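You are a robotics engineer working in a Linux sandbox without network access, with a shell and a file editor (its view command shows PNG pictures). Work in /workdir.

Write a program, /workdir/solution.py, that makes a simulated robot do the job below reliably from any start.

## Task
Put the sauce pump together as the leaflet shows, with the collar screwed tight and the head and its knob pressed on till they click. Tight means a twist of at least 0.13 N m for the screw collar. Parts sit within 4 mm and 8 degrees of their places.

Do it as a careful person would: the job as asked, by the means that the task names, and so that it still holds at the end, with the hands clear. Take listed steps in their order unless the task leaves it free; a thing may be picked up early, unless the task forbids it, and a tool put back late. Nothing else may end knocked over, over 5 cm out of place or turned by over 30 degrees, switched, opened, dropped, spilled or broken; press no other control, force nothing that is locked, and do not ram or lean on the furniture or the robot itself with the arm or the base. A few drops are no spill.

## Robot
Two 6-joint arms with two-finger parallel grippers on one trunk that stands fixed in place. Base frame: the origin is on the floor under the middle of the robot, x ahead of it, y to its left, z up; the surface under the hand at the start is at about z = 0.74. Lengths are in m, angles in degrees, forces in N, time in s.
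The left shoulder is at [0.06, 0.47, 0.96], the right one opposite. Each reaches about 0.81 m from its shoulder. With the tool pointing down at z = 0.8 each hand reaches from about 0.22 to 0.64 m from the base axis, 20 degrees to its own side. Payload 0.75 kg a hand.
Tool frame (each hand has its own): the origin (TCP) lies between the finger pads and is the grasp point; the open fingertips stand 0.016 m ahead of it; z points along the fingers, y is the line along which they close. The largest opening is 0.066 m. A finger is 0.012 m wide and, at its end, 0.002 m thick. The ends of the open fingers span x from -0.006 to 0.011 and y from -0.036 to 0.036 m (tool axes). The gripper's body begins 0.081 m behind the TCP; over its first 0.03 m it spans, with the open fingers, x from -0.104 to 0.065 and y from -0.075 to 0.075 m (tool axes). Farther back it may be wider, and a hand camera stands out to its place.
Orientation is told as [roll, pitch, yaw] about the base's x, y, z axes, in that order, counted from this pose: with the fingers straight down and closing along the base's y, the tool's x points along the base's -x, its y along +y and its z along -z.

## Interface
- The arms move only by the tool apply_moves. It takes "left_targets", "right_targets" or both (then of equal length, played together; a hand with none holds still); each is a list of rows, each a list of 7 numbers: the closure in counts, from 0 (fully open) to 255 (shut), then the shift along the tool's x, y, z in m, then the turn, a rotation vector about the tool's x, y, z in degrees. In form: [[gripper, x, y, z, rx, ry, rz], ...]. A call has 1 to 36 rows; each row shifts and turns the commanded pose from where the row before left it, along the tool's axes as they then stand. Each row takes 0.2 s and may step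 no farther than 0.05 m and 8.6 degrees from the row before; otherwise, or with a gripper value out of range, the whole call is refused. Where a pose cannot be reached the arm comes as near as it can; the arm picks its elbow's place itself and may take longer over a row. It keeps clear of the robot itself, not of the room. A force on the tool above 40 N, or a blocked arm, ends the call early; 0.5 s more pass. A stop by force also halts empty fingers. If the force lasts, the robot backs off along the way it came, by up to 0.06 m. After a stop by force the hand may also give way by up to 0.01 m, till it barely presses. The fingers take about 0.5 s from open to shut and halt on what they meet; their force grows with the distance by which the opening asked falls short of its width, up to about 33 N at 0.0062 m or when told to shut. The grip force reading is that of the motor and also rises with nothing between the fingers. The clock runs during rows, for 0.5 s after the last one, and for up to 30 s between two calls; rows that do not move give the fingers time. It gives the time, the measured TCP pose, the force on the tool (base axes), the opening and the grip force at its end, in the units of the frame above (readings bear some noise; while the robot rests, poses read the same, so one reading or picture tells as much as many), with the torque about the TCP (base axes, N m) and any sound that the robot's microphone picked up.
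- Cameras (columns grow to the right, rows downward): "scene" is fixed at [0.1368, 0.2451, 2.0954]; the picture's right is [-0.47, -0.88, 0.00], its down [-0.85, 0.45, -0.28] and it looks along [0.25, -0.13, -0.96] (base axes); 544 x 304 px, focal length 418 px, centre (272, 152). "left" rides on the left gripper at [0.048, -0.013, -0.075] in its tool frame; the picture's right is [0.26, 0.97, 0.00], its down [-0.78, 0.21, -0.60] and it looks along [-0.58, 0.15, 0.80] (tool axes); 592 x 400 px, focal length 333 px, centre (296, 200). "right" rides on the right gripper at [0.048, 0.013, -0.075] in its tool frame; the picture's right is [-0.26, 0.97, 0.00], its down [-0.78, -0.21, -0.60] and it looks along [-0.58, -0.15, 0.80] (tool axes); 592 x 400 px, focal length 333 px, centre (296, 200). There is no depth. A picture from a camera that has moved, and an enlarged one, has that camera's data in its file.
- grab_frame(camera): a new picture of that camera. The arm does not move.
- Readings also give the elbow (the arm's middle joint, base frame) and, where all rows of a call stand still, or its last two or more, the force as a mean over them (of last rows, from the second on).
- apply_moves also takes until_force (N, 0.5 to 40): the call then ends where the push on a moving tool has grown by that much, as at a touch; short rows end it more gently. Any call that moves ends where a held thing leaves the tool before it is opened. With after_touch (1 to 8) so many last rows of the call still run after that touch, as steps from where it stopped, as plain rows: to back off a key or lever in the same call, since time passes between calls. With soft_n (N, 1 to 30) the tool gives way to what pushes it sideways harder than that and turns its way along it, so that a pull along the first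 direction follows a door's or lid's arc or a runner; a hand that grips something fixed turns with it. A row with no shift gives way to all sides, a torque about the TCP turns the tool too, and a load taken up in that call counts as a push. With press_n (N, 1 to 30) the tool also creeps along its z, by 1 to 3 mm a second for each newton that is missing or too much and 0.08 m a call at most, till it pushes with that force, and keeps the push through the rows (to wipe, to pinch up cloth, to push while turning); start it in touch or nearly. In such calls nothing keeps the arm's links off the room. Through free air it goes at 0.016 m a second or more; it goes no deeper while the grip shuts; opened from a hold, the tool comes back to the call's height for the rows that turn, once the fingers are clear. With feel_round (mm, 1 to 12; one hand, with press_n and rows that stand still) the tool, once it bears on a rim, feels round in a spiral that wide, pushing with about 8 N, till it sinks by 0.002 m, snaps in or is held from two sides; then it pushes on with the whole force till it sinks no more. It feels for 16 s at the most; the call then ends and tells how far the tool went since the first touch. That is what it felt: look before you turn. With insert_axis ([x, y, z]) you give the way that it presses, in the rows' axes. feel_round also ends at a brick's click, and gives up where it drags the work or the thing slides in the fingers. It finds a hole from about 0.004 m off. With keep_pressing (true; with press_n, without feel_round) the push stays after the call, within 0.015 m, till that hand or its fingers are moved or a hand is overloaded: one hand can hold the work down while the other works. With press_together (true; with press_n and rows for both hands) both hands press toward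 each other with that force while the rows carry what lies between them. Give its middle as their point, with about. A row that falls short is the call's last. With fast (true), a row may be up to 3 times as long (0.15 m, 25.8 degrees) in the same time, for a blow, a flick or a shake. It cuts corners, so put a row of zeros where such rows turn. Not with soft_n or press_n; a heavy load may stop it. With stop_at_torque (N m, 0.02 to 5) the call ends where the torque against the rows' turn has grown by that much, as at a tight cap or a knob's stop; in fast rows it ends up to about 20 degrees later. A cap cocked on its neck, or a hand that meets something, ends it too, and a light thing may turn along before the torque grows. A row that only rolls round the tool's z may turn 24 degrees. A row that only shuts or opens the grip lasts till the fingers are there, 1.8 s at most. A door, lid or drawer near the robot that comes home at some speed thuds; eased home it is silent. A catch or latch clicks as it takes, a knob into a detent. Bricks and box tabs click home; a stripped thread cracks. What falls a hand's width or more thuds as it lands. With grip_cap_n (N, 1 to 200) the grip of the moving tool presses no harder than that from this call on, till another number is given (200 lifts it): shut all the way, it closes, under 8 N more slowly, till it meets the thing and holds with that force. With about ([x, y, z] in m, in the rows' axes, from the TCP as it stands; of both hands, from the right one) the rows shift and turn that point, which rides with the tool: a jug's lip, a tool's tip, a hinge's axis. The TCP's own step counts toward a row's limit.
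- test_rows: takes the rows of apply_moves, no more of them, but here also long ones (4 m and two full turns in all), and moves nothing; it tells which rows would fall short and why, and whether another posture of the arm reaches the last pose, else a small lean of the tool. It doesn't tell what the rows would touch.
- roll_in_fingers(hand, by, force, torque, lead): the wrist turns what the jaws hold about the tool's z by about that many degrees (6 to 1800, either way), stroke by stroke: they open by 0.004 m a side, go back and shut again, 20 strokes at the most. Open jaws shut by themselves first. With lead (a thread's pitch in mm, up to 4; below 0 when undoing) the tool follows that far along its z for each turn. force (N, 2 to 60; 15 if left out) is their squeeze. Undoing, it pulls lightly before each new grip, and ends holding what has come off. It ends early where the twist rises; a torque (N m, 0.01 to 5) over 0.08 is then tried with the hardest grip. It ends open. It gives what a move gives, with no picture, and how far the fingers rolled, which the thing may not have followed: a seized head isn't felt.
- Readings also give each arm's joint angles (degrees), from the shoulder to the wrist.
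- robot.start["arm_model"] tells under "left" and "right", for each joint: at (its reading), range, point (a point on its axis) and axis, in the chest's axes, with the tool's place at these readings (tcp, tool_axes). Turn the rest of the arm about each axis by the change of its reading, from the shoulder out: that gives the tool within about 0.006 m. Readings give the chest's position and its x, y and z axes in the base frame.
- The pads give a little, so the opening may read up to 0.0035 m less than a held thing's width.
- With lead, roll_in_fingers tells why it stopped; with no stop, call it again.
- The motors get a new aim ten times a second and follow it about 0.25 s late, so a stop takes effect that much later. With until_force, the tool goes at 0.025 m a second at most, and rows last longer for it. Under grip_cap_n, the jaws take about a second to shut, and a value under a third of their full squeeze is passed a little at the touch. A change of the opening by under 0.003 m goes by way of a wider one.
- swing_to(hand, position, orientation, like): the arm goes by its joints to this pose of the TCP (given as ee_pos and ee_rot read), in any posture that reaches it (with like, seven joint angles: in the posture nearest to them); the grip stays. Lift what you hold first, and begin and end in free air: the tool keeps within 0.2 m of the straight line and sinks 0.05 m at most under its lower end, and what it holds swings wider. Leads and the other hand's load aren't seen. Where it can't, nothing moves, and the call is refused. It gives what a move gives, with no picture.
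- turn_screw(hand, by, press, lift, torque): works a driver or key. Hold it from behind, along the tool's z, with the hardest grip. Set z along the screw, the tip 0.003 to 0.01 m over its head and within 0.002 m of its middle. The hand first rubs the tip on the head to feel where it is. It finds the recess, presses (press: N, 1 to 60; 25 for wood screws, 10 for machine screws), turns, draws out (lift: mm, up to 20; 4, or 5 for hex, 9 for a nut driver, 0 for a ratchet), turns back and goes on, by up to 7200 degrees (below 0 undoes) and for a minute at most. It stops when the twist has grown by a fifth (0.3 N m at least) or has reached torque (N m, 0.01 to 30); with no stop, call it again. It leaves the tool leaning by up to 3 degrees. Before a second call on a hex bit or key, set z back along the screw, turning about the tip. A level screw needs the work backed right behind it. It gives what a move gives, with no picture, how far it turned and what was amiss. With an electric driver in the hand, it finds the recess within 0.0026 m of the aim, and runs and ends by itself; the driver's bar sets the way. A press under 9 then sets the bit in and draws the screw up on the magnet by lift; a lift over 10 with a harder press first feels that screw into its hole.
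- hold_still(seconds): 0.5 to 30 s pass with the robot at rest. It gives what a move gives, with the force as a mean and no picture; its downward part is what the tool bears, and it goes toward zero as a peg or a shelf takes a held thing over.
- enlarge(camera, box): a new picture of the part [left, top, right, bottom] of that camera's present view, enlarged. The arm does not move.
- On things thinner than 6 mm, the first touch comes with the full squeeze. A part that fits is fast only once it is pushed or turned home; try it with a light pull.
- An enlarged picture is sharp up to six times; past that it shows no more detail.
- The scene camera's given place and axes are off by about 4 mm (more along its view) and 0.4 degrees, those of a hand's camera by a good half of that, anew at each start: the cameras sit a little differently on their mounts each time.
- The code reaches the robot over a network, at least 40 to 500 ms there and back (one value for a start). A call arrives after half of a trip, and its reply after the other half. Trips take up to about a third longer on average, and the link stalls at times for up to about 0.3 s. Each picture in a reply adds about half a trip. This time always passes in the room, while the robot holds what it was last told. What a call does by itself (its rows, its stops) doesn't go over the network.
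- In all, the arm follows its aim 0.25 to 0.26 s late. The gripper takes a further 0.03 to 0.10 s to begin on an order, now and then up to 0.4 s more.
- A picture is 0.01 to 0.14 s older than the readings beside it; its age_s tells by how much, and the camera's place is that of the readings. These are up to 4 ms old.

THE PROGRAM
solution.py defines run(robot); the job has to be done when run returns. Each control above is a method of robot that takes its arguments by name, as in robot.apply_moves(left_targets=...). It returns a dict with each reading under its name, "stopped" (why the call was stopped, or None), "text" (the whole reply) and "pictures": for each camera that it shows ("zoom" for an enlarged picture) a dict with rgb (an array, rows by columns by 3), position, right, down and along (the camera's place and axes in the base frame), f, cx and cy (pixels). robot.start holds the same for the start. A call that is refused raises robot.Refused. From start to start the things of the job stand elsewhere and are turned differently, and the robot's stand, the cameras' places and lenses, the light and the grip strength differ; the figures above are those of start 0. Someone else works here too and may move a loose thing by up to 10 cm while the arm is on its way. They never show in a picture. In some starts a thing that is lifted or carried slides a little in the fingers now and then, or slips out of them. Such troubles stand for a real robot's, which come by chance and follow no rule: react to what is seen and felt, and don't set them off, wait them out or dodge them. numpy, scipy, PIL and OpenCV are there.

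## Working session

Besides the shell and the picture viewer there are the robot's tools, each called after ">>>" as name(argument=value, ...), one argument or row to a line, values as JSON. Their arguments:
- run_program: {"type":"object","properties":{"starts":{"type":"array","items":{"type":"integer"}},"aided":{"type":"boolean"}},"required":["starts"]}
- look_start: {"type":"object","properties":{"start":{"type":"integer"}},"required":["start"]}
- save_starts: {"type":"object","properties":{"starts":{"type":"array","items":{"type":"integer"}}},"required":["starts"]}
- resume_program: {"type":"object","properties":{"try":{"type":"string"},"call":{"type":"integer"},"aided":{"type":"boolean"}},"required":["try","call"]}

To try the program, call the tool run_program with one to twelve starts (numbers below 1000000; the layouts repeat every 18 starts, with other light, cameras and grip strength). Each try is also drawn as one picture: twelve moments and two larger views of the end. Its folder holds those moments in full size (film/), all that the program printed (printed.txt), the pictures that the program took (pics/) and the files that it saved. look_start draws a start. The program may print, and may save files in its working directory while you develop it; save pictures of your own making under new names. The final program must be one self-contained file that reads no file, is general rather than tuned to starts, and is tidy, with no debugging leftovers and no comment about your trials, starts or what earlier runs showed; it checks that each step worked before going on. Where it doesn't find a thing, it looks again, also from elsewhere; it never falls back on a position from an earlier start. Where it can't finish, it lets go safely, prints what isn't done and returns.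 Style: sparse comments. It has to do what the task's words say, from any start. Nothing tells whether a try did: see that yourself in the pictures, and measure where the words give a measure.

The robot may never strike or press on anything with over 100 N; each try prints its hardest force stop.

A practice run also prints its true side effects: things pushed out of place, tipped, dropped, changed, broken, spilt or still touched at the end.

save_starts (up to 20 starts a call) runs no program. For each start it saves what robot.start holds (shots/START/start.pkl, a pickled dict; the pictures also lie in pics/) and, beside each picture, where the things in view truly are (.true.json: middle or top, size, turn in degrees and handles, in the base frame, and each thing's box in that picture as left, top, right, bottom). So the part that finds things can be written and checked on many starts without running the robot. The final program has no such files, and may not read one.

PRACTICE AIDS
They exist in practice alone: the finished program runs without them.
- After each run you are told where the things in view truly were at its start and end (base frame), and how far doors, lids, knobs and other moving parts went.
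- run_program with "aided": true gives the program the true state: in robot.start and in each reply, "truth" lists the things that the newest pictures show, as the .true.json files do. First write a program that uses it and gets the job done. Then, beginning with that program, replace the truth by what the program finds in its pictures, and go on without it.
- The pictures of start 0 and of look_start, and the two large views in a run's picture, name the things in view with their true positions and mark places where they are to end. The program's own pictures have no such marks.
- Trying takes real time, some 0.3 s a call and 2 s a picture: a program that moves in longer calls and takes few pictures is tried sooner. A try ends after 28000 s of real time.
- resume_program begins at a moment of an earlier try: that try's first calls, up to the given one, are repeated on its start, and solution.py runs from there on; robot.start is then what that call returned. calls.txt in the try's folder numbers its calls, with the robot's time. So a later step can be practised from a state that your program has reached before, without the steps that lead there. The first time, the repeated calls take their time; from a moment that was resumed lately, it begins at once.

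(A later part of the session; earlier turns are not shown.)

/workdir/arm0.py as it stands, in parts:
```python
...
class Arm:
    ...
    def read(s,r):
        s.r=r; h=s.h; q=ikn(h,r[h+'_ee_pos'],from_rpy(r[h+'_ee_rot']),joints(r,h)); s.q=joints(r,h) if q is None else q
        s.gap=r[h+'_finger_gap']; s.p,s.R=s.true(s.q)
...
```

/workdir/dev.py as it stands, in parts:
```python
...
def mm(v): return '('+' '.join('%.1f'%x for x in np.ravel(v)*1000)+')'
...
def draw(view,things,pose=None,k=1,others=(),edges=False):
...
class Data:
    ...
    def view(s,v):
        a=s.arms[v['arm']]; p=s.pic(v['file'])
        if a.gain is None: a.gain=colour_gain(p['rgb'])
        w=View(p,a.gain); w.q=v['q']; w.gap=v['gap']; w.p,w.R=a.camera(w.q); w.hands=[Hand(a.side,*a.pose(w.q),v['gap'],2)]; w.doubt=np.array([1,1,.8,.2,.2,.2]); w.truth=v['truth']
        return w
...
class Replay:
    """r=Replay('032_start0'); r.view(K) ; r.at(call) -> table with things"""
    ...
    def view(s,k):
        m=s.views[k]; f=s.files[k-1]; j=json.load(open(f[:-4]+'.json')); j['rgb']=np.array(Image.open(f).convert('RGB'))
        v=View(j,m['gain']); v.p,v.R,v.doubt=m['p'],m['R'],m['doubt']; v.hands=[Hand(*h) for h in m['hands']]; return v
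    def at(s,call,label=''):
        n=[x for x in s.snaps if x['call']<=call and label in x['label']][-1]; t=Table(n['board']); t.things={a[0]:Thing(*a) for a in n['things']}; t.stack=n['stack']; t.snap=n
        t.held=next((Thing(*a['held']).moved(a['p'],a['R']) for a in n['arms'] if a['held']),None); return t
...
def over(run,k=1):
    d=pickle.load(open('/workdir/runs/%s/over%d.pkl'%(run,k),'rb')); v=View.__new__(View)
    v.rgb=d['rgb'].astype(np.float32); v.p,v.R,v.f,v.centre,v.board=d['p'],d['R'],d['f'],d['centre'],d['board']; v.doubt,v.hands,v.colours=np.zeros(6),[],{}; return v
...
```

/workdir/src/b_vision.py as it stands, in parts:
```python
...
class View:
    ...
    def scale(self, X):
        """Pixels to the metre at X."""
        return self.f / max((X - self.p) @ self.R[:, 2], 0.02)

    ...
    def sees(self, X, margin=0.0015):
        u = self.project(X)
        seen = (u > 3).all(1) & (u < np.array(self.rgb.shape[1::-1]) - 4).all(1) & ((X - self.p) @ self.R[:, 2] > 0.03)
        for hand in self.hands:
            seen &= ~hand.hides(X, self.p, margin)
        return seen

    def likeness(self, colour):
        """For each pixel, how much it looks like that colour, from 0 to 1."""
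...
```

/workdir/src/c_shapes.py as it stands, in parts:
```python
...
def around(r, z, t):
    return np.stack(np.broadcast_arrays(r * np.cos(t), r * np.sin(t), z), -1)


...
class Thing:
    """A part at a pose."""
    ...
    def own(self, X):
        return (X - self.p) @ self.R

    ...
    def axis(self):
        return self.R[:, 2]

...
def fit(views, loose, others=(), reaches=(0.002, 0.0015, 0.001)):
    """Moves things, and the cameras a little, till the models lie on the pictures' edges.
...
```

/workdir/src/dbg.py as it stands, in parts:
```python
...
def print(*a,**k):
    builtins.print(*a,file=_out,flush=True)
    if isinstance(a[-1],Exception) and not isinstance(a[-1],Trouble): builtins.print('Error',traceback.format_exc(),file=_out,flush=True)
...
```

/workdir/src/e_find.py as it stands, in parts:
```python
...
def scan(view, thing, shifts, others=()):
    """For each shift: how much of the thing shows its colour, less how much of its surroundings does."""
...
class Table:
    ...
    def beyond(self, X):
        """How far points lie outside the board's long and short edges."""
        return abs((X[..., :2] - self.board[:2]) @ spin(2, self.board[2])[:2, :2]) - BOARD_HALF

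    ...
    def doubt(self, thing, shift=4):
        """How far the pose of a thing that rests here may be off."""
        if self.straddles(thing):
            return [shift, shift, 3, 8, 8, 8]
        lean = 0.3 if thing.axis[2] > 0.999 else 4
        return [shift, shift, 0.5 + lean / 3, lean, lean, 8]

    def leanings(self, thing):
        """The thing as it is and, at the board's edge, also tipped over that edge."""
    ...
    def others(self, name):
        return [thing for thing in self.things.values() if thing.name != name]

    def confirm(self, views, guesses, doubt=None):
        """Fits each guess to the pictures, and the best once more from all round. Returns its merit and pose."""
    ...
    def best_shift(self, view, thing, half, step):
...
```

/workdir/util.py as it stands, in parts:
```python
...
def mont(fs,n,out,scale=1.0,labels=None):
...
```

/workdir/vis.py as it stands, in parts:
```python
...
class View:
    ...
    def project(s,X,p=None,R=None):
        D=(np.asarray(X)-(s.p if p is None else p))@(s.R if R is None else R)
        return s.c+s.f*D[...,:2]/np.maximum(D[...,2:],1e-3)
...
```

```bash
cd /workdir && cat src/e_find.py
```

```text
# ---------------------------------------------------------------- finding things

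def first(pair):
    return pair[0]


def scan(view, thing, shifts, others=()):
    """For each shift: how much of the thing shows its colour, less how much of its surroundings does."""
    inside, outside, eye = [], [], thing.own(view.p)
    step = 0.002 + thing.shape.size / 10
    P, _, N, _ = map(np.concatenate, zip(*[e for p in thing.shape.pieces for e in p.edges(eye, step)]))
    sight = unit(P - eye)
    P = P + 0.003 * unit(N - sight * (N * sight).sum(1)[:, None])
    rim = thing.at(P[~thing.shape.hides(P + sight * 2 * thing.shape.size, eye)])
    rim = rim[view.sees(rim)]
    for colour, P, N in thing.shape.skins:
        X, N = thing.at(P), N @ thing.R.T
        sight = unit(view.p - X)
        facing = (N * sight).sum(1)
        shows = facing > 0.3
        if colour == "chrome":
            colour, shows = "pale", shows & (2 * facing * N[:, 2] - sight[:, 2] > 0.1)
        X = (X + 0.0005 * N)[shows]
        X = X[unhidden(X, view.p, [thing, *others]) & view.sees(X)]
        for samples, points in ((inside, X[::len(X) // 80 + 1]), (outside, rim)):
            samples.append(view.at(view.likeness(colour), view.project(points + shifts[:, None])))
    inside, outside = np.concatenate(inside, 1), np.max(outside, 0)
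    return inside.sum(1) / max(inside.shape[1], 5) - 0.6 * outside.sum(1) / max(outside.shape[1], 5)


def wrong_side(view, knob):
    """Whether the knob shows its dark hole where this pose has the dome, or the other way round."""
    eye = knob.own(view.p)
    level = 0.017 * (eye[2] > 0)
    X = [knob.at(P) for P in (level * UP + grid(0.006, 0.001, np.eye(3)[:2]), around(0.012, level, np.arange(20)))]
    middle, ring = (view.at(view.rgb[..., 0], view.project(points)) for points in X)
    hole = np.percentile(middle, 10) < 0.7 * np.median(ring)
    return abs(unit(eye)[2]) > 0.45 and view.sees(X[0]).all() and hole == (eye[2] > 0)


def lies(name):
    """The ways in which a part can lie on a flat surface, the usual one first."""
    def all_round(R, span=360):
        return [spin(2, yaw) @ R for yaw in range(0, span, 12)]

    upright, upturned, lying = [np.eye(3)], [spin(0, 180)], all_round(spin(1, 90))
    return {"crock": [upright], "ball": [upright],
            "barrel": [upright, all_round(spin(1, 85.8))],
            "spring": [upright, all_round(spin(1, 90), 180)],
            "plunger": [upright, all_round(spin(1, 94.2))],
            "collar": [upright, upturned, lying, all_round(spin(1, 116.7))],
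            "head": [all_round(np.eye(3)), all_round(spin(1, 8) @ spin(0, 90)),
                     all_round(spin(1, 8) @ spin(0, -90)), all_round(spin(1, 10) @ spin(0, 180))],
            "knob": [upright, upturned, lying]}[name]


class Table:
    """The board on the table, and what is known to stand there."""

    def __init__(self, board):
        self.board, self.things, self.stack = board, {}, ["crock"]
        self.mistaken, self.bare = [], []

    def beyond(self, X):
        """How far points lie outside the board's long and short edges."""
        return abs((X[..., :2] - self.board[:2]) @ spin(2, self.board[2])[:2, :2]) - BOARD_HALF

    def height(self, X):
        return np.where(self.beyond(X).max(-1) < 0, BOARD_Z, TABLE_Z)

    def set_down(self, thing):
        X = thing.at(thing.shape.corners)
        return thing.moved(UP * (self.height(X) - X[:, 2]).max())

    def settled(self, thing):
        """How a part that is let go in this pose comes to rest."""
        R = frame(thing.axis).T @ thing.R if thing.axis[2] > 0.7 else thing.R
        return self.set_down(Thing(thing.name, thing.middle - R @ thing.shape.middle, R))

    def straddles(self, thing):
        """Whether it may be tipped over the board's edge."""
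        cloud = thing.at(thing.shape.cloud)
        return self.beyond(cloud).max(1).min() < 0.002 and self.beyond(cloud.mean(0)).max() > -0.005

    def doubt(self, thing, shift=4):
        """How far the pose of a thing that rests here may be off."""
        if self.straddles(thing):
            return [shift, shift, 3, 8, 8, 8]
        lean = 0.3 if thing.axis[2] > 0.999 else 4
        return [shift, shift, 0.5 + lean / 3, lean, lean, 8]

    def leanings(self, thing):
        """The thing as it is and, at the board's edge, also tipped over that edge."""
        guesses = [thing]
        if self.straddles(thing) and thing.name != "ball":
            k = self.beyond(thing.middle).argmax()
            outward = spin(2, self.board[2])[:, k] * np.sign(thing.middle[k] - self.board[k])
            guesses += [self.set_down(thing.moved(0, rot(np.cross(UP, outward) * np.radians(tip)), thing.middle))
                        for tip in (8, 16, 28)]
        return guesses

    def note(self, thing):
        """Keeps a thing's new pose; what is built on the crock goes along with it."""
        if thing.name == "crock" and "crock" in self.things:
            shift = (thing.p - self.things["crock"].p) * [1, 1, 0]
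            self.things.update({n: t.moved(shift) for n, t in self.things.items() if n in self.stack})
        else:
            self.things[thing.name] = thing

    def straighten(self):
        """Takes what is built on the crock to be upright on its axis, each part at its own height."""
        foot = self.things["crock"].p
        for name in set(self.stack) & set(self.things):
            thing = self.things[name]
            height = thing.p[2] - foot[2] if name == "collar" else HOME[name]
            self.things[name] = Thing(name, foot + height * UP, frame(thing.axis).T @ thing.R)

    def others(self, name):
        return [thing for thing in self.things.values() if thing.name != name]

    def confirm(self, views, guesses, doubt=None):
        """Fits each guess to the pictures, and the best once more from all round. Returns its merit and pose."""
        def tried(guess):
            others = self.others(guess.name)
            (thing,), (share,) = fit(views, [(guess, guess.middle, self.doubt(guess) if doubt is None else doubt)], others)
            colour = np.mean([scan(view, thing, np.zeros((1, 3)), others)[0] for view in views])
            whole = max(view.sees(thing.at(thing.shape.cloud)).mean() for view in views)
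            faint = doubt is not None and thing.shape.pieces[-1].colour in ("chrome", "pale")
            if doubt is None and thing.name == "knob" and wrong_side(views[-1], thing):
                share *= 0.4
            return share * max(colour, 0.5 * faint) ** 0.5 * min(1, whole + 0.4), thing

        best = max(map(tried, guesses), key=first, default=(0, None))
        if best[0] > 0.2:
            best = max([best] + [tried(best[1].moved(around(0.002, 0, k * np.pi / 3))) for k in range(6)], key=first)
        return best

    def best_shift(self, view, thing, half, step):
        shifts = grid(half, step, np.eye(3)[:2])
        shifts[:, 2] = self.height(thing.middle + shifts) - thing.at(thing.shape.corners)[:, 2].min()
        score = scan(view, thing, shifts)
        score *= np.where(self.beyond(thing.middle + shifts)[:, 1] > 0.015, 0.6, 1)
        for name, spot in self.mistaken:
            score[norm(thing.middle + shifts - spot) < 0.02] *= 0.3 if name == thing.name else 1
        return score.max(), thing.moved(shifts[score.argmax()])

    def search(self, view, name, spots):
        """Looks for a part round the spots, in every way that it can lie. Returns the best find's merit and pose."""
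        shape, best = SHAPES[name], (0, None)
        colour = view.likeness(shape.pieces[0].colour.replace("chrome", "pale"))
        cell = grid(0.048, 0.002, np.eye(3)[:2]) + UP * np.array([0, 0.02, 0.6 * shape.height])[:, None, None]
        spots = [spot for spot in spots if (view.at(colour, view.project(spot + cell)) > 0.7).sum(1).max() > 8]
        for lie in lies(name):
            peaks = [self.best_shift(view, self.set_down(Thing(name, spot - R @ shape.middle, R)), 0.04, 0.004)
                     for spot in spots for R in lie]
            chosen, guesses = [], []
            for score, thing in sorted(peaks, key=first, reverse=True):
                if score > 0.12 and sum(norm(thing.middle - other.middle) < 0.04 for other in chosen) < min(len(lie) + 1, 4):
                    chosen.append(thing)
            for thing in chosen[:10]:
                turned = [thing.moved(0, spin(2, yaw), thing.middle) for yaw in (0, -3, 3, -6, 6)[:len(lie)]]
                guesses += self.leanings(max((self.best_shift(view, t, 0.005, 0.001) for t in turned), key=first)[1])
            merit, thing = self.confirm([view], guesses)
            sight = unit(thing.middle - view.p) if thing else -UP
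            if sight[2] > -0.8:  # A slanting view leaves the distance in doubt.
                step = (0.001 + shape.size / 40) * sight * [1, 1, 0] / sight[2]
                merit, thing = self.confirm([view], [self.set_down(thing.moved(k * step)) for k in range(-4, 5)])
            best = max(best, (merit * (1 if best[1] is None else 0.9), thing), key=first)
            if best[0] > 0.62:
                break
        return best

    def blank(self, view, thing):
        """Takes a thing's colours out of a picture, so that nothing else is found there."""
        hull = cv2.convexHull(view.project(thing.at(thing.shape.corners)).round().astype(np.int32))
        for colour in ("red", "blue", "black", "cream", "pale"):
            cv2.fillConvexPoly(view.likeness(colour), hull, 0)

    def spots(self):
        return [np.array([self.board[0] + x, self.board[1] + y, BOARD_Z])
                for x in np.arange(-0.26, 0.15, 0.08) for y in np.arange(-0.4, 0.41, 0.08)]

    def find_bare(self, view):
        """Notes the patches of the board on which nothing shows."""
        r, g, b = cv2.split(view.rgb)
        green = (g - r > 0.04 * (g + r)) & (g > b)
        spots = np.append(self.board[:2], BOARD_Z) + grid(0.36, 0.02, np.eye(3)[:2])
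        patch = grid(0.033, 0.003, np.eye(3)[:2])
        self.bare = [spot for spot in spots[self.beyond(spots).max(1) < -0.035]
                     if view.at(green, view.project(spot + patch)).mean() > 0.97]
```

```bash
cd /workdir && grep -n -i "spring" runs/056_start438/dbg.txt | cut -c1-220 | head -50
```

```text
24:[115 p41]  sight spring right 1 0.74 err(1.0 5.7 -2.3) tilt 1/0
25:[117 p42]  sight spring right 2 0.66 err(0.2 4.6 -0.7) tilt 1/0
26:[123 p42]  grasp spring tilt 32 cost 0.5 gap 21.7 [ 63.  39.  78. -21.  39.  51.]
30:trouble: the spring is not where it was
32:[160 p65] HUNT spring err(392.5 -155.0 1.0) tilt 87/90
33:trouble: no way to grip the spring
35:trouble: no way to grip the spring
37:trouble: no way to grip the spring
39:trouble: no way to grip the spring
41:trouble: no way to grip the spring
43:trouble: no way to grip the spring
44:not done: fit the spring, fit the plunger, fit the collar, screw the collar tight, find the crock's front, fit the head, fit the knob, turn the spout to the front
```

```bash
cd /workdir && sed -n 26,36p runs/056_start438/dbg.txt | cut -c1-420; cat > an80.py <<'E'
exec(open('dev.py').read())
r=Replay('056_start438')
ims=[np.array(Image.open(r.files[k-1]).convert('RGB')) for k in (50,51)]
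print([i.shape for i in ims], r.files[49],r.files[50])
mont(ims,2,'pics/m1.png')
E
python3 an80.py
```

```text
[123 p42]  grasp spring tilt 32 cost 0.5 gap 21.7 [ 63.  39.  78. -21.  39.  51.]
   [124] {'stopped in row 8 (right hand)': 'the held thing left the tool; the commanded pose is now the measured one'}
trouble: the right arm stopped: stopped in row 8 (right hand): the held thing left the tool; the commanded pose is now the measured one
[134 p49] survey cro(0.2 3.5 -0.4) kno(-0.1 1.8 0.0) col(-2.0 2.3 -0.1) plu(2.0 2.5 -0.1) hea(0.3 3.4 0.4)T13/13 bar(0.1 3.8 -0.5) spr(2.1 3.7 -0.2)T82/90
trouble: the spring is not where it was
[145 p58] survey cro(0.2 3.5 -0.4) kno(-0.1 1.8 0.0) col(-2.0 2.3 -0.1) plu(2.0 2.5 -0.1) hea(0.3 3.4 0.4)T13/13 bar(0.1 3.8 -0.5)
[160 p65] HUNT spring err(392.5 -155.0 1.0) tilt 87/90
trouble: no way to grip the spring
[169 p72] survey cro(0.2 3.5 -0.4) kno(-0.1 1.8 0.0) col(-2.0 2.3 -0.1) plu(2.0 2.5 -0.1) hea(0.3 3.4 0.4)T13/13 bar(0.1 3.8 -0.5) spr(392.5 -155.0 1.0)T87/90
trouble: no way to grip the spring
[176 p79] survey cro(0.2 3.5 -0.4) kno(-0.1 1.8 0.0) col(-2.0 2.3 -0.1) plu(2.0 2.5 -0.1) hea(0.3 3.4 0.4)T13/13 bar(0.1 3.8 -0.5) spr(392.5 -155.0 1.0)T87/90
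[(400, 592, 3), (400, 592, 3)] /workdir/runs/056_start438/pics/164_zoom.png /workdir/runs/056_start438/pics/165_left.png
```

View /workdir/pics/m1.png

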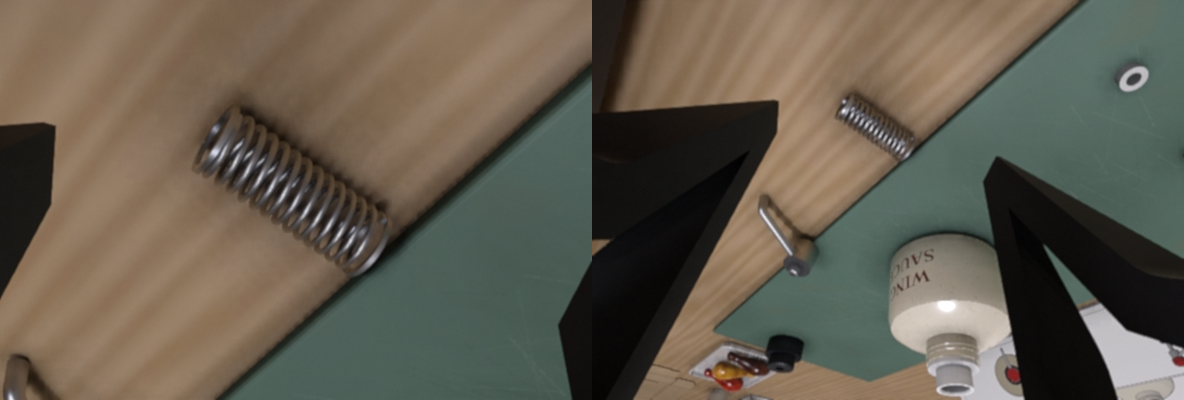

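```bash
cd /workdir && cat src/b_vision.py && sed -n 80,120p dev.py
```

```text
# ---------------------------------------------------------------- pictures

BOARD_COLOUR = np.array([96.0, 120.0, 108.0])


def colour_gain(rgb):
    """Channel gains that give the board its plain colour, or None if too little of it shows."""
    px = cv2.GaussianBlur(rgb, (0, 0), 1.5)[::2, ::2].reshape(-1, 3).astype(float)
    tint = (2 * px[:, 1] - 1.5 * px[:, 0] - 0.5 * px[:, 2]) / (px.sum(1) + 30)
    top = np.percentile(tint, 97)
    return BOARD_COLOUR / np.median(px[tint > 0.8 * top], 0) if top > 0.08 else None


class View:
    """A picture with its camera's pose, how far that may be off, and the hands that may hide things."""

    def __init__(self, picture, gain):
        self.rgb = cv2.GaussianBlur((picture["rgb"] * gain).astype(np.float32), (0, 0), 0.8)
        self.p = np.array(picture["position"], float)
        self.R = Rotation.from_matrix(np.array([picture[k] for k in ("right", "down", "along")]).T).as_matrix()
        self.f, self.centre = picture["f"], np.array([picture["cx"], picture["cy"]]) - 0.5
        self.doubt, self.hands, self.colours = np.zeros(6), [], {}

    def project(self, X, pose=None):
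        p, R = pose or (self.p, self.R)
        D = (X - p) @ R
        return self.centre + self.f * D[..., :2] / np.maximum(D[..., 2:], 1e-4)

    def rays(self, u):
        """Directions of pixels in the camera's own axes."""
        return unit(np.concatenate([(u - self.centre) / self.f, np.ones(u.shape[:-1] + (1,))], -1))

    def on_plane(self, u, z):
        d = self.rays(u) @ self.R.T
        return self.p + d * ((z - self.p[2]) / d[..., 2:])

    def scale(self, X):
        """Pixels to the metre at X."""
        return self.f / max((X - self.p) @ self.R[:, 2], 0.02)

    def at(self, image, u):
        h, w = image.shape[:2]
        return image[np.clip(u[..., 1] + 0.5, 0, h - 1).astype(int), np.clip(u[..., 0] + 0.5, 0, w - 1).astype(int)]

    def sees(self, X, margin=0.0015):
        u = self.project(X)
        seen = (u > 3).all(1) & (u < np.array(self.rgb.shape[1::-1]) - 4).all(1) & ((X - self.p) @ self.R[:, 2] > 0.03)
        for hand in self.hands:
            seen &= ~hand.hides(X, self.p, margin)
        return seen

    def likeness(self, colour):
        """For each pixel, how much it looks like that colour, from 0 to 1."""
        if colour not in self.colours:
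            r, g, b = cv2.split(self.rgb)
            level = (r + g + b) / 3
            tint, cool = 100 * (g - r) / (level + 10), 100 * (b - g) / (level + 10)
            limits = {"red": lambda: [(-55 - tint) / 30],
                      "blue": lambda: [(cool - 35) / 20],
                      "black": lambda: [(46 + 9 * np.clip(cool + 2, 0, 10) - level) / 20, (30 - cool) / 10,
                                        (tint + 40) / 10],
                      "cream": lambda: [(tint + 9) / 4, (6 - tint) / 4, (-4 - cool) / 4, (level - 80) / 20],
                      "pale": lambda: [(tint + 8) / 5, (11 - tint) / 5, (cool + 8) / 5, (15 - cool) / 5,
                                       (level - 70) / 20]}[colour]()
            self.colours[colour] = np.clip(np.min(limits, 0) + 0.5, 0, 1)
        return self.colours[colour]

    def edges_near(self, X, T, reach, rough=0, pose=None):
        """Looks across each model edge for the picture's edge. Returns its pixel, normal and strength.

        With rough (a length), the edge is the border of a pattern of that period."""
        u = self.project(X, pose)
        t = unit(self.project(X + T * 1e-4, pose) - u)
        n = np.stack([-t[:, 1], t[:, 0]], 1)
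        across = np.arange(-reach - 1.5, reach + 1.6, 0.5)
        along = np.linspace(-0.5, 0.5, 13) * rough * self.scale(X.mean(0)) if rough else np.array([-1.5, 0, 1.5])
        grid = u[:, None, None] + n[:, None, None] * across[:, None, None] + t[:, None, None] * along[:, None]
        grid = grid.reshape(len(u), -1, 2).astype(np.float32)
        strip = cv2.remap(self.rgb, grid[..., 0], grid[..., 1], cv2.INTER_LINEAR, borderMode=cv2.BORDER_REPLICATE)
        strip = strip.reshape(len(u), len(across), len(along), 3)
        level = strip.mean((2, 3))[:, 1:-1]
        profile = np.concatenate([strip.mean(2), 2 * strip.std(2) * (rough > 0)], 2)
        slope = norm(profile[:, 2:] - profile[:, :-2])
        if not rough:
            sideways = norm(strip[:, 1:-1, 2] - strip[:, 1:-1, 0]) / 3
            slope = np.sqrt(np.maximum(slope ** 2 - 2 * sideways ** 2, 0))
        across = across[1:-1]
        strength = slope ** 2 / (slope ** 2 + (2.5 + 0.04 * level) ** 2)
        peak = (slope[:, 1:-1] >= slope[:, :-2]) & (slope[:, 1:-1] > slope[:, 2:])
        merit = peak * (strength * slope ** 0.25)[:, 1:-1] * np.exp(-(across[1:-1] / reach) ** 2)
        i, j = np.arange(len(u)), merit.argmax(1) + 1
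        a, b, c = slope[i, j - 1], slope[i, j], slope[i, j + 1]
        offset = across[j] + np.clip(0.25 * (a - c) / np.minimum(a - 2 * b + c, -1e-6), -0.5, 0.5)
        return u + n * offset[:, None], n, strength[i, j] * peak[i, j - 1]


def board_rim(view):
    """Pixels where the green board meets the wooden table."""
    r, g, b = cv2.split(cv2.GaussianBlur(view.rgb, (0, 0), 0.7))
    tint = (g - r) / (g + r + 10)
    green = (tint > 0.06) & (g > b) & (g > 30)
    wood = (tint < -0.03) & (tint > -0.27) & ((r - b) / (r + b + 10) > 0.12) & (r > 60)
    near, side = np.ones(r.shape, bool), 11 + 2 * int(view.f / 150) * (view.f > 1000)
    for mask in (green, wood):
        mask = cv2.morphologyEx(mask.astype(np.uint8), cv2.MORPH_OPEN, np.ones((4, 4), np.uint8))
        near &= cv2.dilate(mask, np.ones((side, side), np.uint8)) > 0
    d, found = g - r, []
    for axis in (0, 1):
        e = np.roll(d, -1, axis)
        y, x = np.nonzero(near & ((d > 0) != (e > 0)))
        w = d[y, x] / (d[y, x] - e[y, x])
        found.append(np.stack([x + w * axis, y + w * (1 - axis)], 1))
    found = np.concatenate(found)
    found = found[view.sees(view.on_plane(found, BOARD_Z), 0.004)]
    return found[::len(found) // 150 + 1]


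def rim_error(eye, rays, board):
    """Angles by which rays miss the outline of the board, which lies at (x, y, yaw)."""
    turn = spin(2, board[2])
    eye, rays, errors = (eye - [board[0], board[1], 0]) @ turn, rays @ turn, []
    for axis in (0, 1):
        for sign in (-1, 1):
            out = sign * eye[axis] - BOARD_HALF[axis]
            drop = eye[2] - (TABLE_Z if out > 0 else BOARD_Z)
            errors.append((sign * rays[:, axis] * drop - rays[:, 2] * out) / np.hypot(drop, out))
    return np.max(errors, 0)


def find_board(view):
    r, g, b = cv2.split(view.rgb)
    green = ((g - r > 0.07 * (g + r)) & (g > 1.05 * b) & (g > 55)).astype(np.uint8)
    y, x = np.nonzero(cv2.morphologyEx(green, cv2.MORPH_OPEN, np.ones((5, 5), np.uint8)))
    rim = board_rim(view)
    if len(x) < 1000 or len(rim) < 40:
        return None
    spots = view.on_plane(np.stack([x, y], 1).astype(float), BOARD_Z)[:, :2]
    board = np.append(np.percentile(spots, [2, 98], 0).mean(0), 0)
    rays = view.rays(rim) @ view.R.T
    for scale in (8, 3, 1):
        result = least_squares(lambda b: view.f * rim_error(view.p, rays, b), board, loss="cauchy", f_scale=scale)
        board = result.x
    return board if np.median(abs(result.fun)) < 1.5 else None
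    sn=pickle.load(open('/workdir/runs/%s/state.pkl'%run,'rb'))[1]; T=sn[-1]['truth']; s0=sn[0]; c=[a for a in s0['things'] if a[0]=='crock'][0]
    off=(c[1]-true(T['crock']).p)*[1,1,0]; return {n:true(T[n]).moved(off) for n in SHAPES if n in T}
```

```bash
cd /workdir && cat src/c_shapes.py
```

```text
# ---------------------------------------------------------------- shapes

def frame(axis):
    """Axes whose z is the given one, turned as little as may be from the base's."""
    turn = np.cross(UP, unit(axis))
    return rot((unit(turn) if norm(turn) > 1e-6 else np.eye(3)[0]) * np.radians(angle(UP, axis)))


def around(r, z, t):
    return np.stack(np.broadcast_arrays(r * np.cos(t), r * np.sin(t), z), -1)


class Turned:
    """A body of revolution. Its outline is (radius, height) in mm, outward from the bottom, inward at the top."""

    def __init__(self, outline, colour, rings=(), base=(0, 0, 0), axis=UP, rough=0):
        self.outline = np.array(outline, float) / 1000
        self.colour, self.rings, self.rough = colour, rings, rough / 1000
        self.base, self.R = np.array(base) / 1000, frame(axis)
        self.section = np.zeros((640, 340), np.uint8)
        cv2.fillPoly(self.section, [np.round(self.outline * 5000 + [0, 5]).astype(np.int32)], 1)

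    def holds(self, P):
        P = (P - self.base) @ self.R * 5000
        return self.section[np.clip(P[..., 2] + 5.5, 0, 639).astype(int),
                            np.minimum(np.hypot(P[..., 0], P[..., 1]) + 0.5, 339).astype(int)] > 0

    def faces(self):
        for a, b in zip(self.outline, np.roll(self.outline, -1, 0)):
            if a[0] or b[0]:
                yield a, b, unit([b[1] - a[1], a[0] - b[0]])

    def skin(self, step):
        """Points spread over the surface, and their normals."""
        P, N = [], []
        for a, b, n in self.faces():
            rows = max(round(norm(b - a) / step), 1)
            for k in range(rows):
                r, z = a + (b - a) * (k + 0.5) / rows
                count = round(2 * np.pi * r * norm(b - a) / rows / step ** 2)
                t = (np.arange(count) + 0.38 * k) * 2 * np.pi / max(count, 1)
                P.append(around(r, z, t))
                N.append(around(*n, t))
        return np.concatenate(P) @ self.R.T + self.base, np.concatenate(N) @ self.R.T

    def edges(self, eye, step):
        """Points on the rims and on the sides' outline as seen from eye: tangents, normals, roughness."""
        eye, out = (eye - self.base) @ self.R, []
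        for i in self.rings:
            corner = self.outline[i]
            t = np.linspace(0, 2 * np.pi, int(np.clip(2 * np.pi * corner[0] / step, 12, 90)), endpoint=False)
            way = unit(corner - self.outline[i - 1]) + unit(self.outline[(i + 1) % len(self.outline)] - corner)
            out.append((around(*corner, t), around(1, 0, t + np.pi / 2), around(*unit([way[1], -way[0]]), t), 0))
        for a, b, n in self.faces():
            reach = n[0] * norm(eye[:2])
            lean = a @ n - eye[2] * n[1]
            if reach > abs(lean) and norm(b - a) > 0.003:
                count = int(min(norm(b - a) / step + 1, 40))
                r, z = (a + (b - a) * (np.arange(count)[:, None] + 0.5) / count).T
                for sign in (-1, 1):
                    t = np.full(count, np.arctan2(eye[1], eye[0]) + sign * np.arccos(lean / reach))
                    out.append((around(r, z, t), around(*unit(b - a), t), around(*n, t), self.rough))
        return [(P @ self.R.T + self.base, T @ self.R.T, N @ self.R.T, np.full(len(P), k)) for P, T, N, k in out]


class Ball(Turned):
    def __init__(self, radius, colour):
        t = np.linspace(0, np.pi, 11)
        super().__init__(radius * np.stack([np.sin(t).round(6), 1 - np.cos(t)], 1), colour)
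        self.radius = radius / 1000

    def edges(self, eye, step):
        t = np.linspace(0, 2 * np.pi, 32, endpoint=False)
        sight = eye - self.radius * UP
        R, lean = frame(sight), self.radius / norm(sight)
        N = around(np.sqrt(1 - lean ** 2), lean, t) @ R.T
        return [(self.radius * (N + UP), around(1, 0, t + np.pi / 2) @ R.T, N, 0 * t)]


class Shape:
    """A part's pieces, about the z axis with the origin in the middle of its underside."""

    def __init__(self, *pieces):
        self.pieces = pieces
        corners = np.concatenate([around(*p.outline.T[:, :, None], np.arange(24) * np.pi / 12).reshape(-1, 3)
                                  @ p.R.T + p.base for p in pieces])
        self.corners = corners
        self.height = corners[:, 2].max()
        self.middle = UP * self.height / 2
        self.size = norm(corners - self.middle).max()
        self.cloud = np.concatenate([p.skin(0.003 + self.size / 20)[0] for p in pieces])
        self.skins = [(p.colour, *p.skin(0.002 + self.size / 25)) for p in pieces]

    def holds(self, P):
        return np.any([p.holds(P) for p in self.pieces], 0)

    def hides(self, P, eye):
        d = unit(eye - P)
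        mid = ((self.middle - P) * d).sum(1)
        half = self.size ** 2 - norm(P + d * mid[:, None] - self.middle) ** 2
        half = np.sqrt(np.maximum(half, 0))
        near, hidden = (half > 0) & (mid + half > 0), np.zeros(len(P), bool)
        first, last = np.maximum(mid - half, 0)[near, None], (mid + half)[near, None]
        s = first + (last - first) * np.linspace(0.03, 1, 48) ** 1.5
        hidden[near] = self.holds(P[near, None] + d[near, None] * s[..., None]).any(1)
        return hidden


SHAPES = {
    "crock": Shape(Turned([(0, 0), (57, 0), (59.8, 5), (60, 62), (57.2, 76), (23.4, 84.6), (24.15, 108), (17.5, 108),
                           (16.3, 106.8), (16.3, 4), (0, 4)], "cream", (4, 5, 6, 8))),
    "barrel": Shape(Turned([(0, 0), (15.8, 0.6), (15.8, 92), (22.5, 92), (22.5, 96), (15.8, 96), (15.8, 112),
                            (13.5, 112), (12.8, 4), (0, 4)], "pale", (1, 3, 4, 5, 6, 7))),
    "ball": Shape(Ball(8, "blue")),
    "spring": Shape(Turned([(8.9, 0), (11.3, 0), (11.3, 60), (8.9, 60)], "pale", (0, 1, 2, 3), rough=4.4)),
    "plunger": Shape(Turned([(0, 0), (12, 0.3), (12, 17.6), (0, 17.6)], "black", (1, 2)),
                     Turned([(0, 17), (6, 17), (6, 99), (5, 100), (0, 100)], "chrome", (3,))),
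    "collar": Shape(Turned([(24.5, 0), (29, 0), (29, 24.6), (21, 24.6), (21, 40.5), (19.5, 42), (6.9, 42),
                            (6.9, 37), (24.5, 21)], "black", (0, 1, 2, 3, 5, 6))),
    "head": Shape(Turned([(6, 0), (15, 0), (15, 26), (5, 26), (5, 35), (4, 36), (0, 36), (0, 17), (6, 17)],
                         "chrome", (0, 1, 2, 3, 5)),
                  Turned([(0, 0), (4.2, 0), (4.2, 55), (0, 55)], "chrome", base=(14, 0, 20.4), axis=(1, 0, 0)),
                  Turned([(0, 0), (4.2, 0), (4.2, 13), (0, 13)], "chrome", (2,), base=(69.5, 0, 21), axis=(2, 0, -3))),
    "knob": Shape(Turned([(5, 0), (20, 0), (20, 14.8), (12, 19.3), (0, 20.3), (0, 10), (5, 10)], "red", (0, 1, 2))),
}


class Thing:
    """A part at a pose."""

    def __init__(self, name, p, R=np.eye(3)):
        self.name, self.shape = name, SHAPES[name]
        self.p, self.R = np.array(p, float), R

    def at(self, P):
        return self.p + P @ self.R.T

    def own(self, X):
        return (X - self.p) @ self.R

    def moved(self, shift=0, turn=np.eye(3), about=0):
        return Thing(self.name, about + turn @ (self.p - about) + shift, turn @ self.R)

    def turn_from(self, other):
        """The angle between two poses, as far as it shows."""
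        return max(angle(self.R[:, k], other.R[:, k]) for k in {"head": (0, 2)}.get(self.name, (2,)))

    @property
    def axis(self):
        return self.R[:, 2]

    @property
    def middle(self):
        return self.at(self.shape.middle)

    @property
    def top(self):
        return self.at(2 * self.shape.middle)

    def edges(self, eye, step, others=()):
        """Edge points that show from eye, their tangents and their roughness."""
        P, T, N, rough = map(np.concatenate, zip(*[e for p in self.shape.pieces for e in p.edges(self.own(eye), step)]))
        clear = unhidden(self.at(P + 0.0005 * N), eye, [self, *others])
        return self.at(P[clear]), T[clear] @ self.R.T, rough[clear]


def unhidden(X, eye, things):
    clear = np.ones(len(X), bool)
    for thing in things:
        clear[clear] = ~thing.shape.hides(thing.own(X[clear]), thing.own(eye))
    return clear


def box(x, y, z):
    return [(a, b, c) for a in x for b in y for c in z]


FINGER = np.array(box((-4.8, 4.8), (0, 2.2), (16,)) + box((-31,), (7, 20), (-58,)) + box((13,), (0, 18), (-20,))
                  + box((24,), (0, 32), (-42, -66)) + box((-25,), (7, 20), (-70,)))
CAMERA = box((65,), (-24, -2), (-80,)) + box((46, 54), (-24, -2), (-69, -92)) + box((18,), (-17, -9), (-78, -86))
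HAND_PIECES = [np.array(corners) / 1000 for corners in (
    FINGER, FINGER * [1, -1, 1], box((-25, 18), (-74, 74), (-70, -97)), box((-32, 28), (-35, 35), (-97, -230)),
    box((-115, -30), (-25, 25), (-88, -135)), CAMERA)]
HAND_PLANES = np.array([np.resize(np.unique(ConvexHull(c).equations.round(6), axis=0), (16, 4)) for c in HAND_PIECES])
HAND_SPREAD = np.array([0.5, -0.5, 0, 0, 0, 0])


class Hand:
    """The room that a gripper takes up."""

    def __init__(self, side, p, R, gap, pieces=6):
        self.p, self.R, self.gap, self.pieces = p, R, gap, pieces
        self.axes = R * [1, side, 1]

    def corners(self):
        spread = [c + [0, k * self.gap, 0] for c, k in zip(HAND_PIECES, HAND_SPREAD)]
        return self.p + np.concatenate(spread) @ self.axes.T

    def cloud(self):
        pieces = np.split(self.corners(), np.cumsum([len(c) for c in HAND_PIECES])[:-1])
        return np.concatenate([(c + (c[:, None] - c) * s).reshape(-1, 3) for c in pieces for s in (0.15, 0.4)])

    def beyond(self, X):
        """How far points lie outside each face of each piece: by piece, face and point."""
        planes = HAND_PLANES[:self.pieces]
        offset = planes[..., 3:] - planes[..., 1:2] * HAND_SPREAD[:self.pieces, None, None] * self.gap
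        return planes[..., :3] @ (self.axes.T @ np.atleast_2d(X - self.p).T) + offset

    def distance(self, X):
        return self.beyond(X).max(1).min(initial=1.0)

    def hides(self, X, eye, margin):
        a, b = self.beyond(X) - margin, self.beyond(eye) - margin
        s = a / (a - b + 1e-12)
        return (np.where(b < a, s, 0).max(1) < np.where(b < a, 1, s).min(1).clip(max=1)).any(0)


# ---------------------------------------------------------------- fitting

def match(view, thing, reach, others=(), pose=None):
    """Model edge points with the picture's edges nearest to them: point, pixel, normal, strength."""
    eye = pose[0] if pose else view.p
    scale = view.scale(thing.middle)
    X, T, rough = thing.edges(eye, max(3 / scale, 0.001), others)
    seen = view.sees(X)
    found = [(X[k], *view.edges_near(X[k], T[k], max(reach * scale, 2), period, pose))
             for period in set(rough[seen]) for k in [seen & (rough == period)]]
    return [np.concatenate(column) for column in zip(*found)] if seen.sum() > 5 else None


def fit(views, loose, others=(), reaches=(0.002, 0.0015, 0.001)):
    """Moves things, and the cameras a little, till the models lie on the pictures' edges.

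    loose holds (thing, pivot, doubt): how far, in mm and degrees, it may be off along and about the base's axes.
    Returns the things and, for each, the share of its edge that was found."""
    doubt = np.concatenate([d for _, _, d in loose] + [v.doubt for v in views])
    doubt = doubt * np.tile([0.001] * 3 + [np.pi / 180] * 3, len(doubt) // 6)
    x = np.zeros(len(doubt))

    def placed():
        d = (x * doubt).reshape(-1, 6)
        return ([t.moved(k[:3], rot(k[3:]), pivot) for (t, pivot, _), k in zip(loose, d)],
                [(v.p + k[:3], rot(k[3:]) @ v.R) for v, k in zip(views, d[len(loose):])])

    for reach in reaches:
        things, poses = placed()
        rows, share = [], np.zeros((len(loose), 2))
        for i, thing in enumerate(things):
            pivot = loose[i][1] + (x * doubt)[6 * i:6 * i + 3]
            for j, (view, (eye, R)) in enumerate(zip(views, poses)):
                found = match(view, thing, reach, [*things[:i], *things[i + 1:], *others], (eye, R))
                if found is None:
                    continue
                X, u, n, strength = found
                D, scale = (X - eye) @ R, view.scale(thing.middle)
                noise = np.hypot(0.4, 0.00012 * scale)
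                error = ((view.project(X, (eye, R)) - u) * n).sum(1) / noise
                pull = np.c_[n, -(n * D[:, :2]).sum(1) / D[:, 2]] @ R.T * view.f / D[:, 2:] / noise
                J = np.zeros((len(X), len(x) // 6, 6))
                J[:, i] = np.c_[pull, np.cross(X - pivot, pull)]
                J[:, len(loose) + j] = -np.c_[pull, np.cross(X - eye, pull)]
                rows.append((J.reshape(len(X), -1) * doubt, error, strength * min(1, 30 / len(X)),
                             np.full(len(X), max(reach * scale / noise / 4, 1.2))))
                share[i] += [(strength / (1 + (error / 3) ** 4)).sum(), len(X)]
        if not rows:
            break
        J, error, weight, width = map(np.concatenate, zip(*rows))
        step = np.zeros(len(x))
        for ease in (3, 2, 1.4, 1, 1):
            w = weight / (1 + ((error + J @ step) / (ease * width)) ** 2) ** 2
            step = -np.linalg.solve((J.T * w) @ J + np.eye(len(x)), J.T @ (w * error) + x)
        x = x + step
    return placed()[0], share[:, 0] / np.maximum(share[:, 1], 20)
```

```bash
cd /workdir && cat > an81.py <<'E'
exec(open('dev.py').read())
r=Replay('056_start438')
t=r.at(135); sp=t.things['spring']
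ims=[]
for k in (50,51):
    v=r.view(k)
    g=[sp]+t.leanings(t.best_shift(v,sp,.012,.002)[1])
    for guess in g:
        (th,),(share,)=fit([v],[(guess,guess.middle,t.doubt(guess))],t.others('spring'))
        print(k,'share %.2f colour %.2f'%(share,scan(v,th,np.zeros((1,3)))[0]),mm(th.middle),th.axis)
    m,f=t.confirm([v],g); print('confirm',m,mm(f.middle))
    ims.append(draw(v,[f])); ims.append((np.repeat(v.likeness('pale')[...,None],3,2)*255).astype(np.uint8))
t2=r.at(165); f=t2.things['spring']
for k in (65,):
    v=r.view(k); ims.append(draw(v,[f])); 
    (th,),(share,)=fit([v],[(f,f.middle,t.doubt(f))],t.others('spring')); print('false',share,scan(v,th,np.zeros((1,3)))[0],t.beyond(f.middle),t.board)
mont(ims,2,'pics/m1.png')
E
python3 an81.py
```

```text
50 share 0.48 colour 0.25 (338.5 100.3 748.7) [0.9923 0.0194 0.122 ]
50 share 0.20 colour 0.25 (330.1 100.3 755.3) [ 0.9833 -0.0431  0.1771]
confirm 0.29355536189780645 (337.1 100.2 747.0)
51 share 0.51 colour 0.34 (338.7 100.9 749.3) [0.9837 0.017  0.1792]
51 share 0.49 colour 0.35 (336.4 112.9 755.9) [0.9838 0.0974 0.1502]
confirm 0.32704378952838103 (338.9 102.1 748.2)
false 0.6454181921964749 0.7527013 [ 0.035 -0.311] [ 0.535   0.0123 -0.3876]
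```

View /workdir/pics/m1.png

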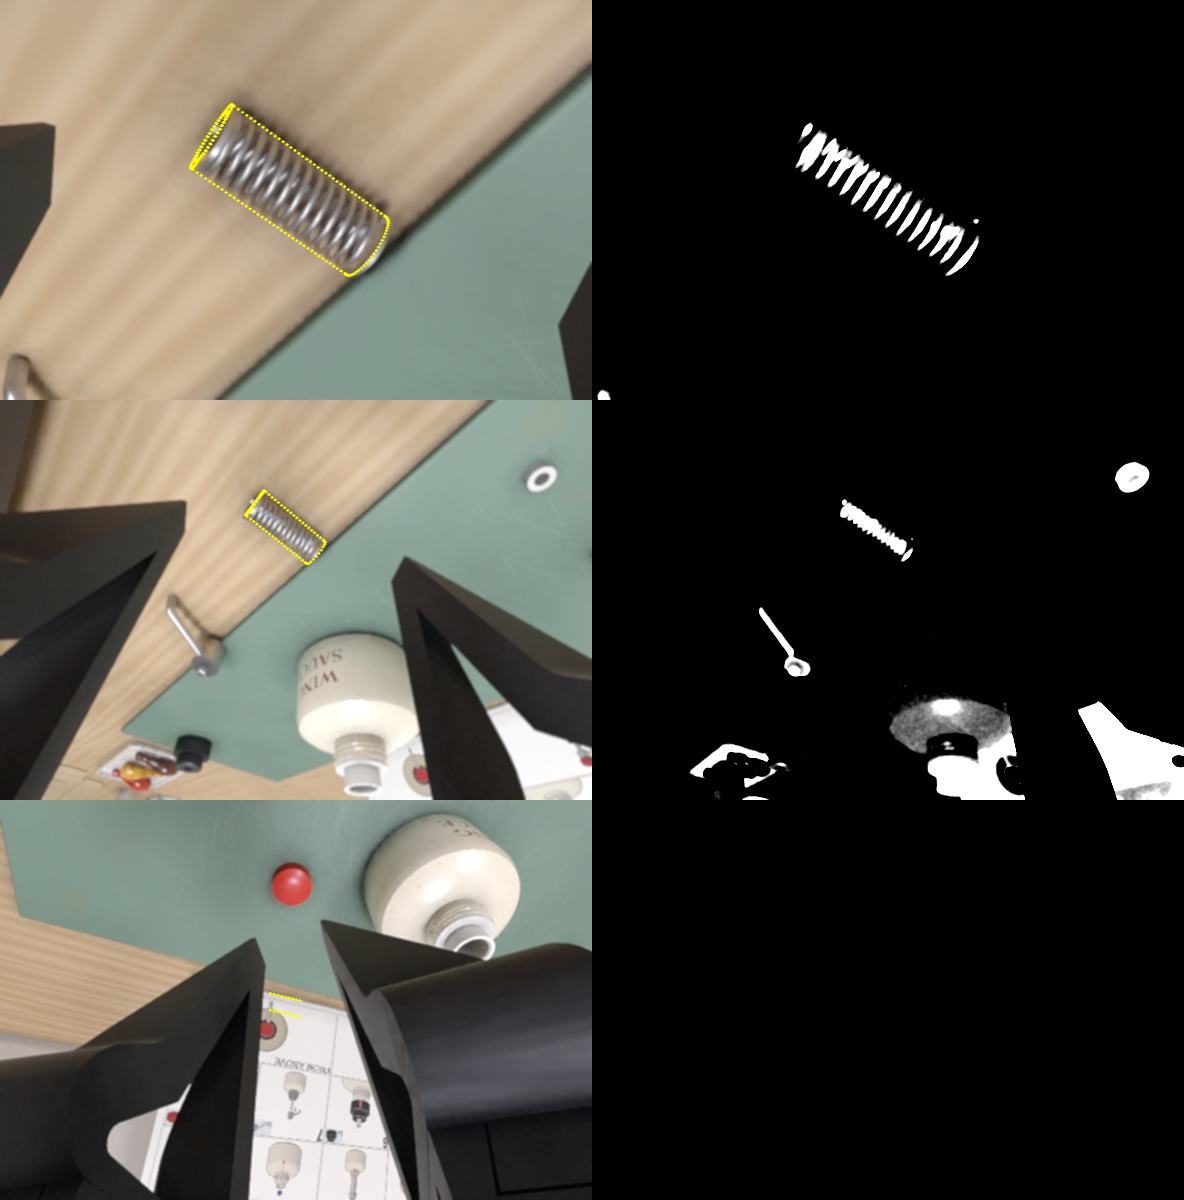

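```bash
cd /workdir && cat > an82.py <<'E'
exec(open('dev.py').read())
def coils(view, spring):
    eye, z = spring.own(view.p), np.arange(0.008, 0.052, 0.0004)
    X = spring.at(around(0.011, z, np.arctan2(eye[1], eye[0]) + np.linspace(-0.4, 0.4, 5)[:, None]))
    level = view.at(view.rgb[..., 2], view.project(X))
    waves = np.exp(2j * np.pi * z[:, None] / np.linspace(0.004, 0.0048, 9))
    a= abs((level / level.mean(1)[:, None] - 1) @ waves).mean(0) / len(z)
    return a.max().round(3), a.argmax(), round(view.scale(spring.middle))
r=Replay('056_start438')
t=r.at(135); sp=t.things['spring']; f=r.at(165).things['spring']
for k in (50,51,59,60,61,62,63,64,65):
    v=r.view(k)
    for n,s in (('true',sp),('false',f)):
        if v.sees(s.at(s.shape.cloud)).mean()>.4:
            m,g=t.confirm([v],[s]+t.leanings(t.best_shift(v,s,.012,.002)[1])); print(k,n,'%.2f'%m,coils(v,g))
v=over('056_start438',2)
for n,s in (('true',sp),('false',f)):
    m,g=t.confirm([v],[s]); print('over',n,'%.2f'%m,coils(v,g))
for d in sorted(glob.glob('runs/0[45]*/over2.pkl')):
    run=d.split('/')[1]
    try:
        sn=pickle.load(open('/workdir/runs/%s/state.pkl'%run,'rb'))[1]
    except Exception as e: continue
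    ss=[x for x in sn if 'survey' in x['label']]
    if len(ss)<2: continue
    s=[Thing(*a) for a in ss[1]['things'] if a[0]=='spring']
    if s and abs(s[0].axis[2])<.5: print(run,coils(over(run,2),s[0]),mm(s[0].middle))
E
python3 an82.py
```

```text
50 true 0.29 (np.float64(0.271), np.int64(3), 3182)
51 true 0.33 (np.float64(0.094), np.int64(2), 1295)
59 false 0.28 (np.float64(0.001), np.int64(4), 495)
61 false 0.26 (np.float64(0.002), np.int64(3), 657)
62 true 0.38 (np.float64(0.032), np.int64(1), 877)
62 false 0.28 (np.float64(0.002), np.int64(7), 538)
65 false 0.56 (np.float64(0.002), np.int64(0), 714)
over true 0.48 (np.float64(0.161), np.int64(2), 1368)
over false 0.23 (np.float64(0.006), np.int64(0), 1242)
056_start438 (np.float64(0.162), np.int64(2), 1368) (338.1 101.7 750.8)
```

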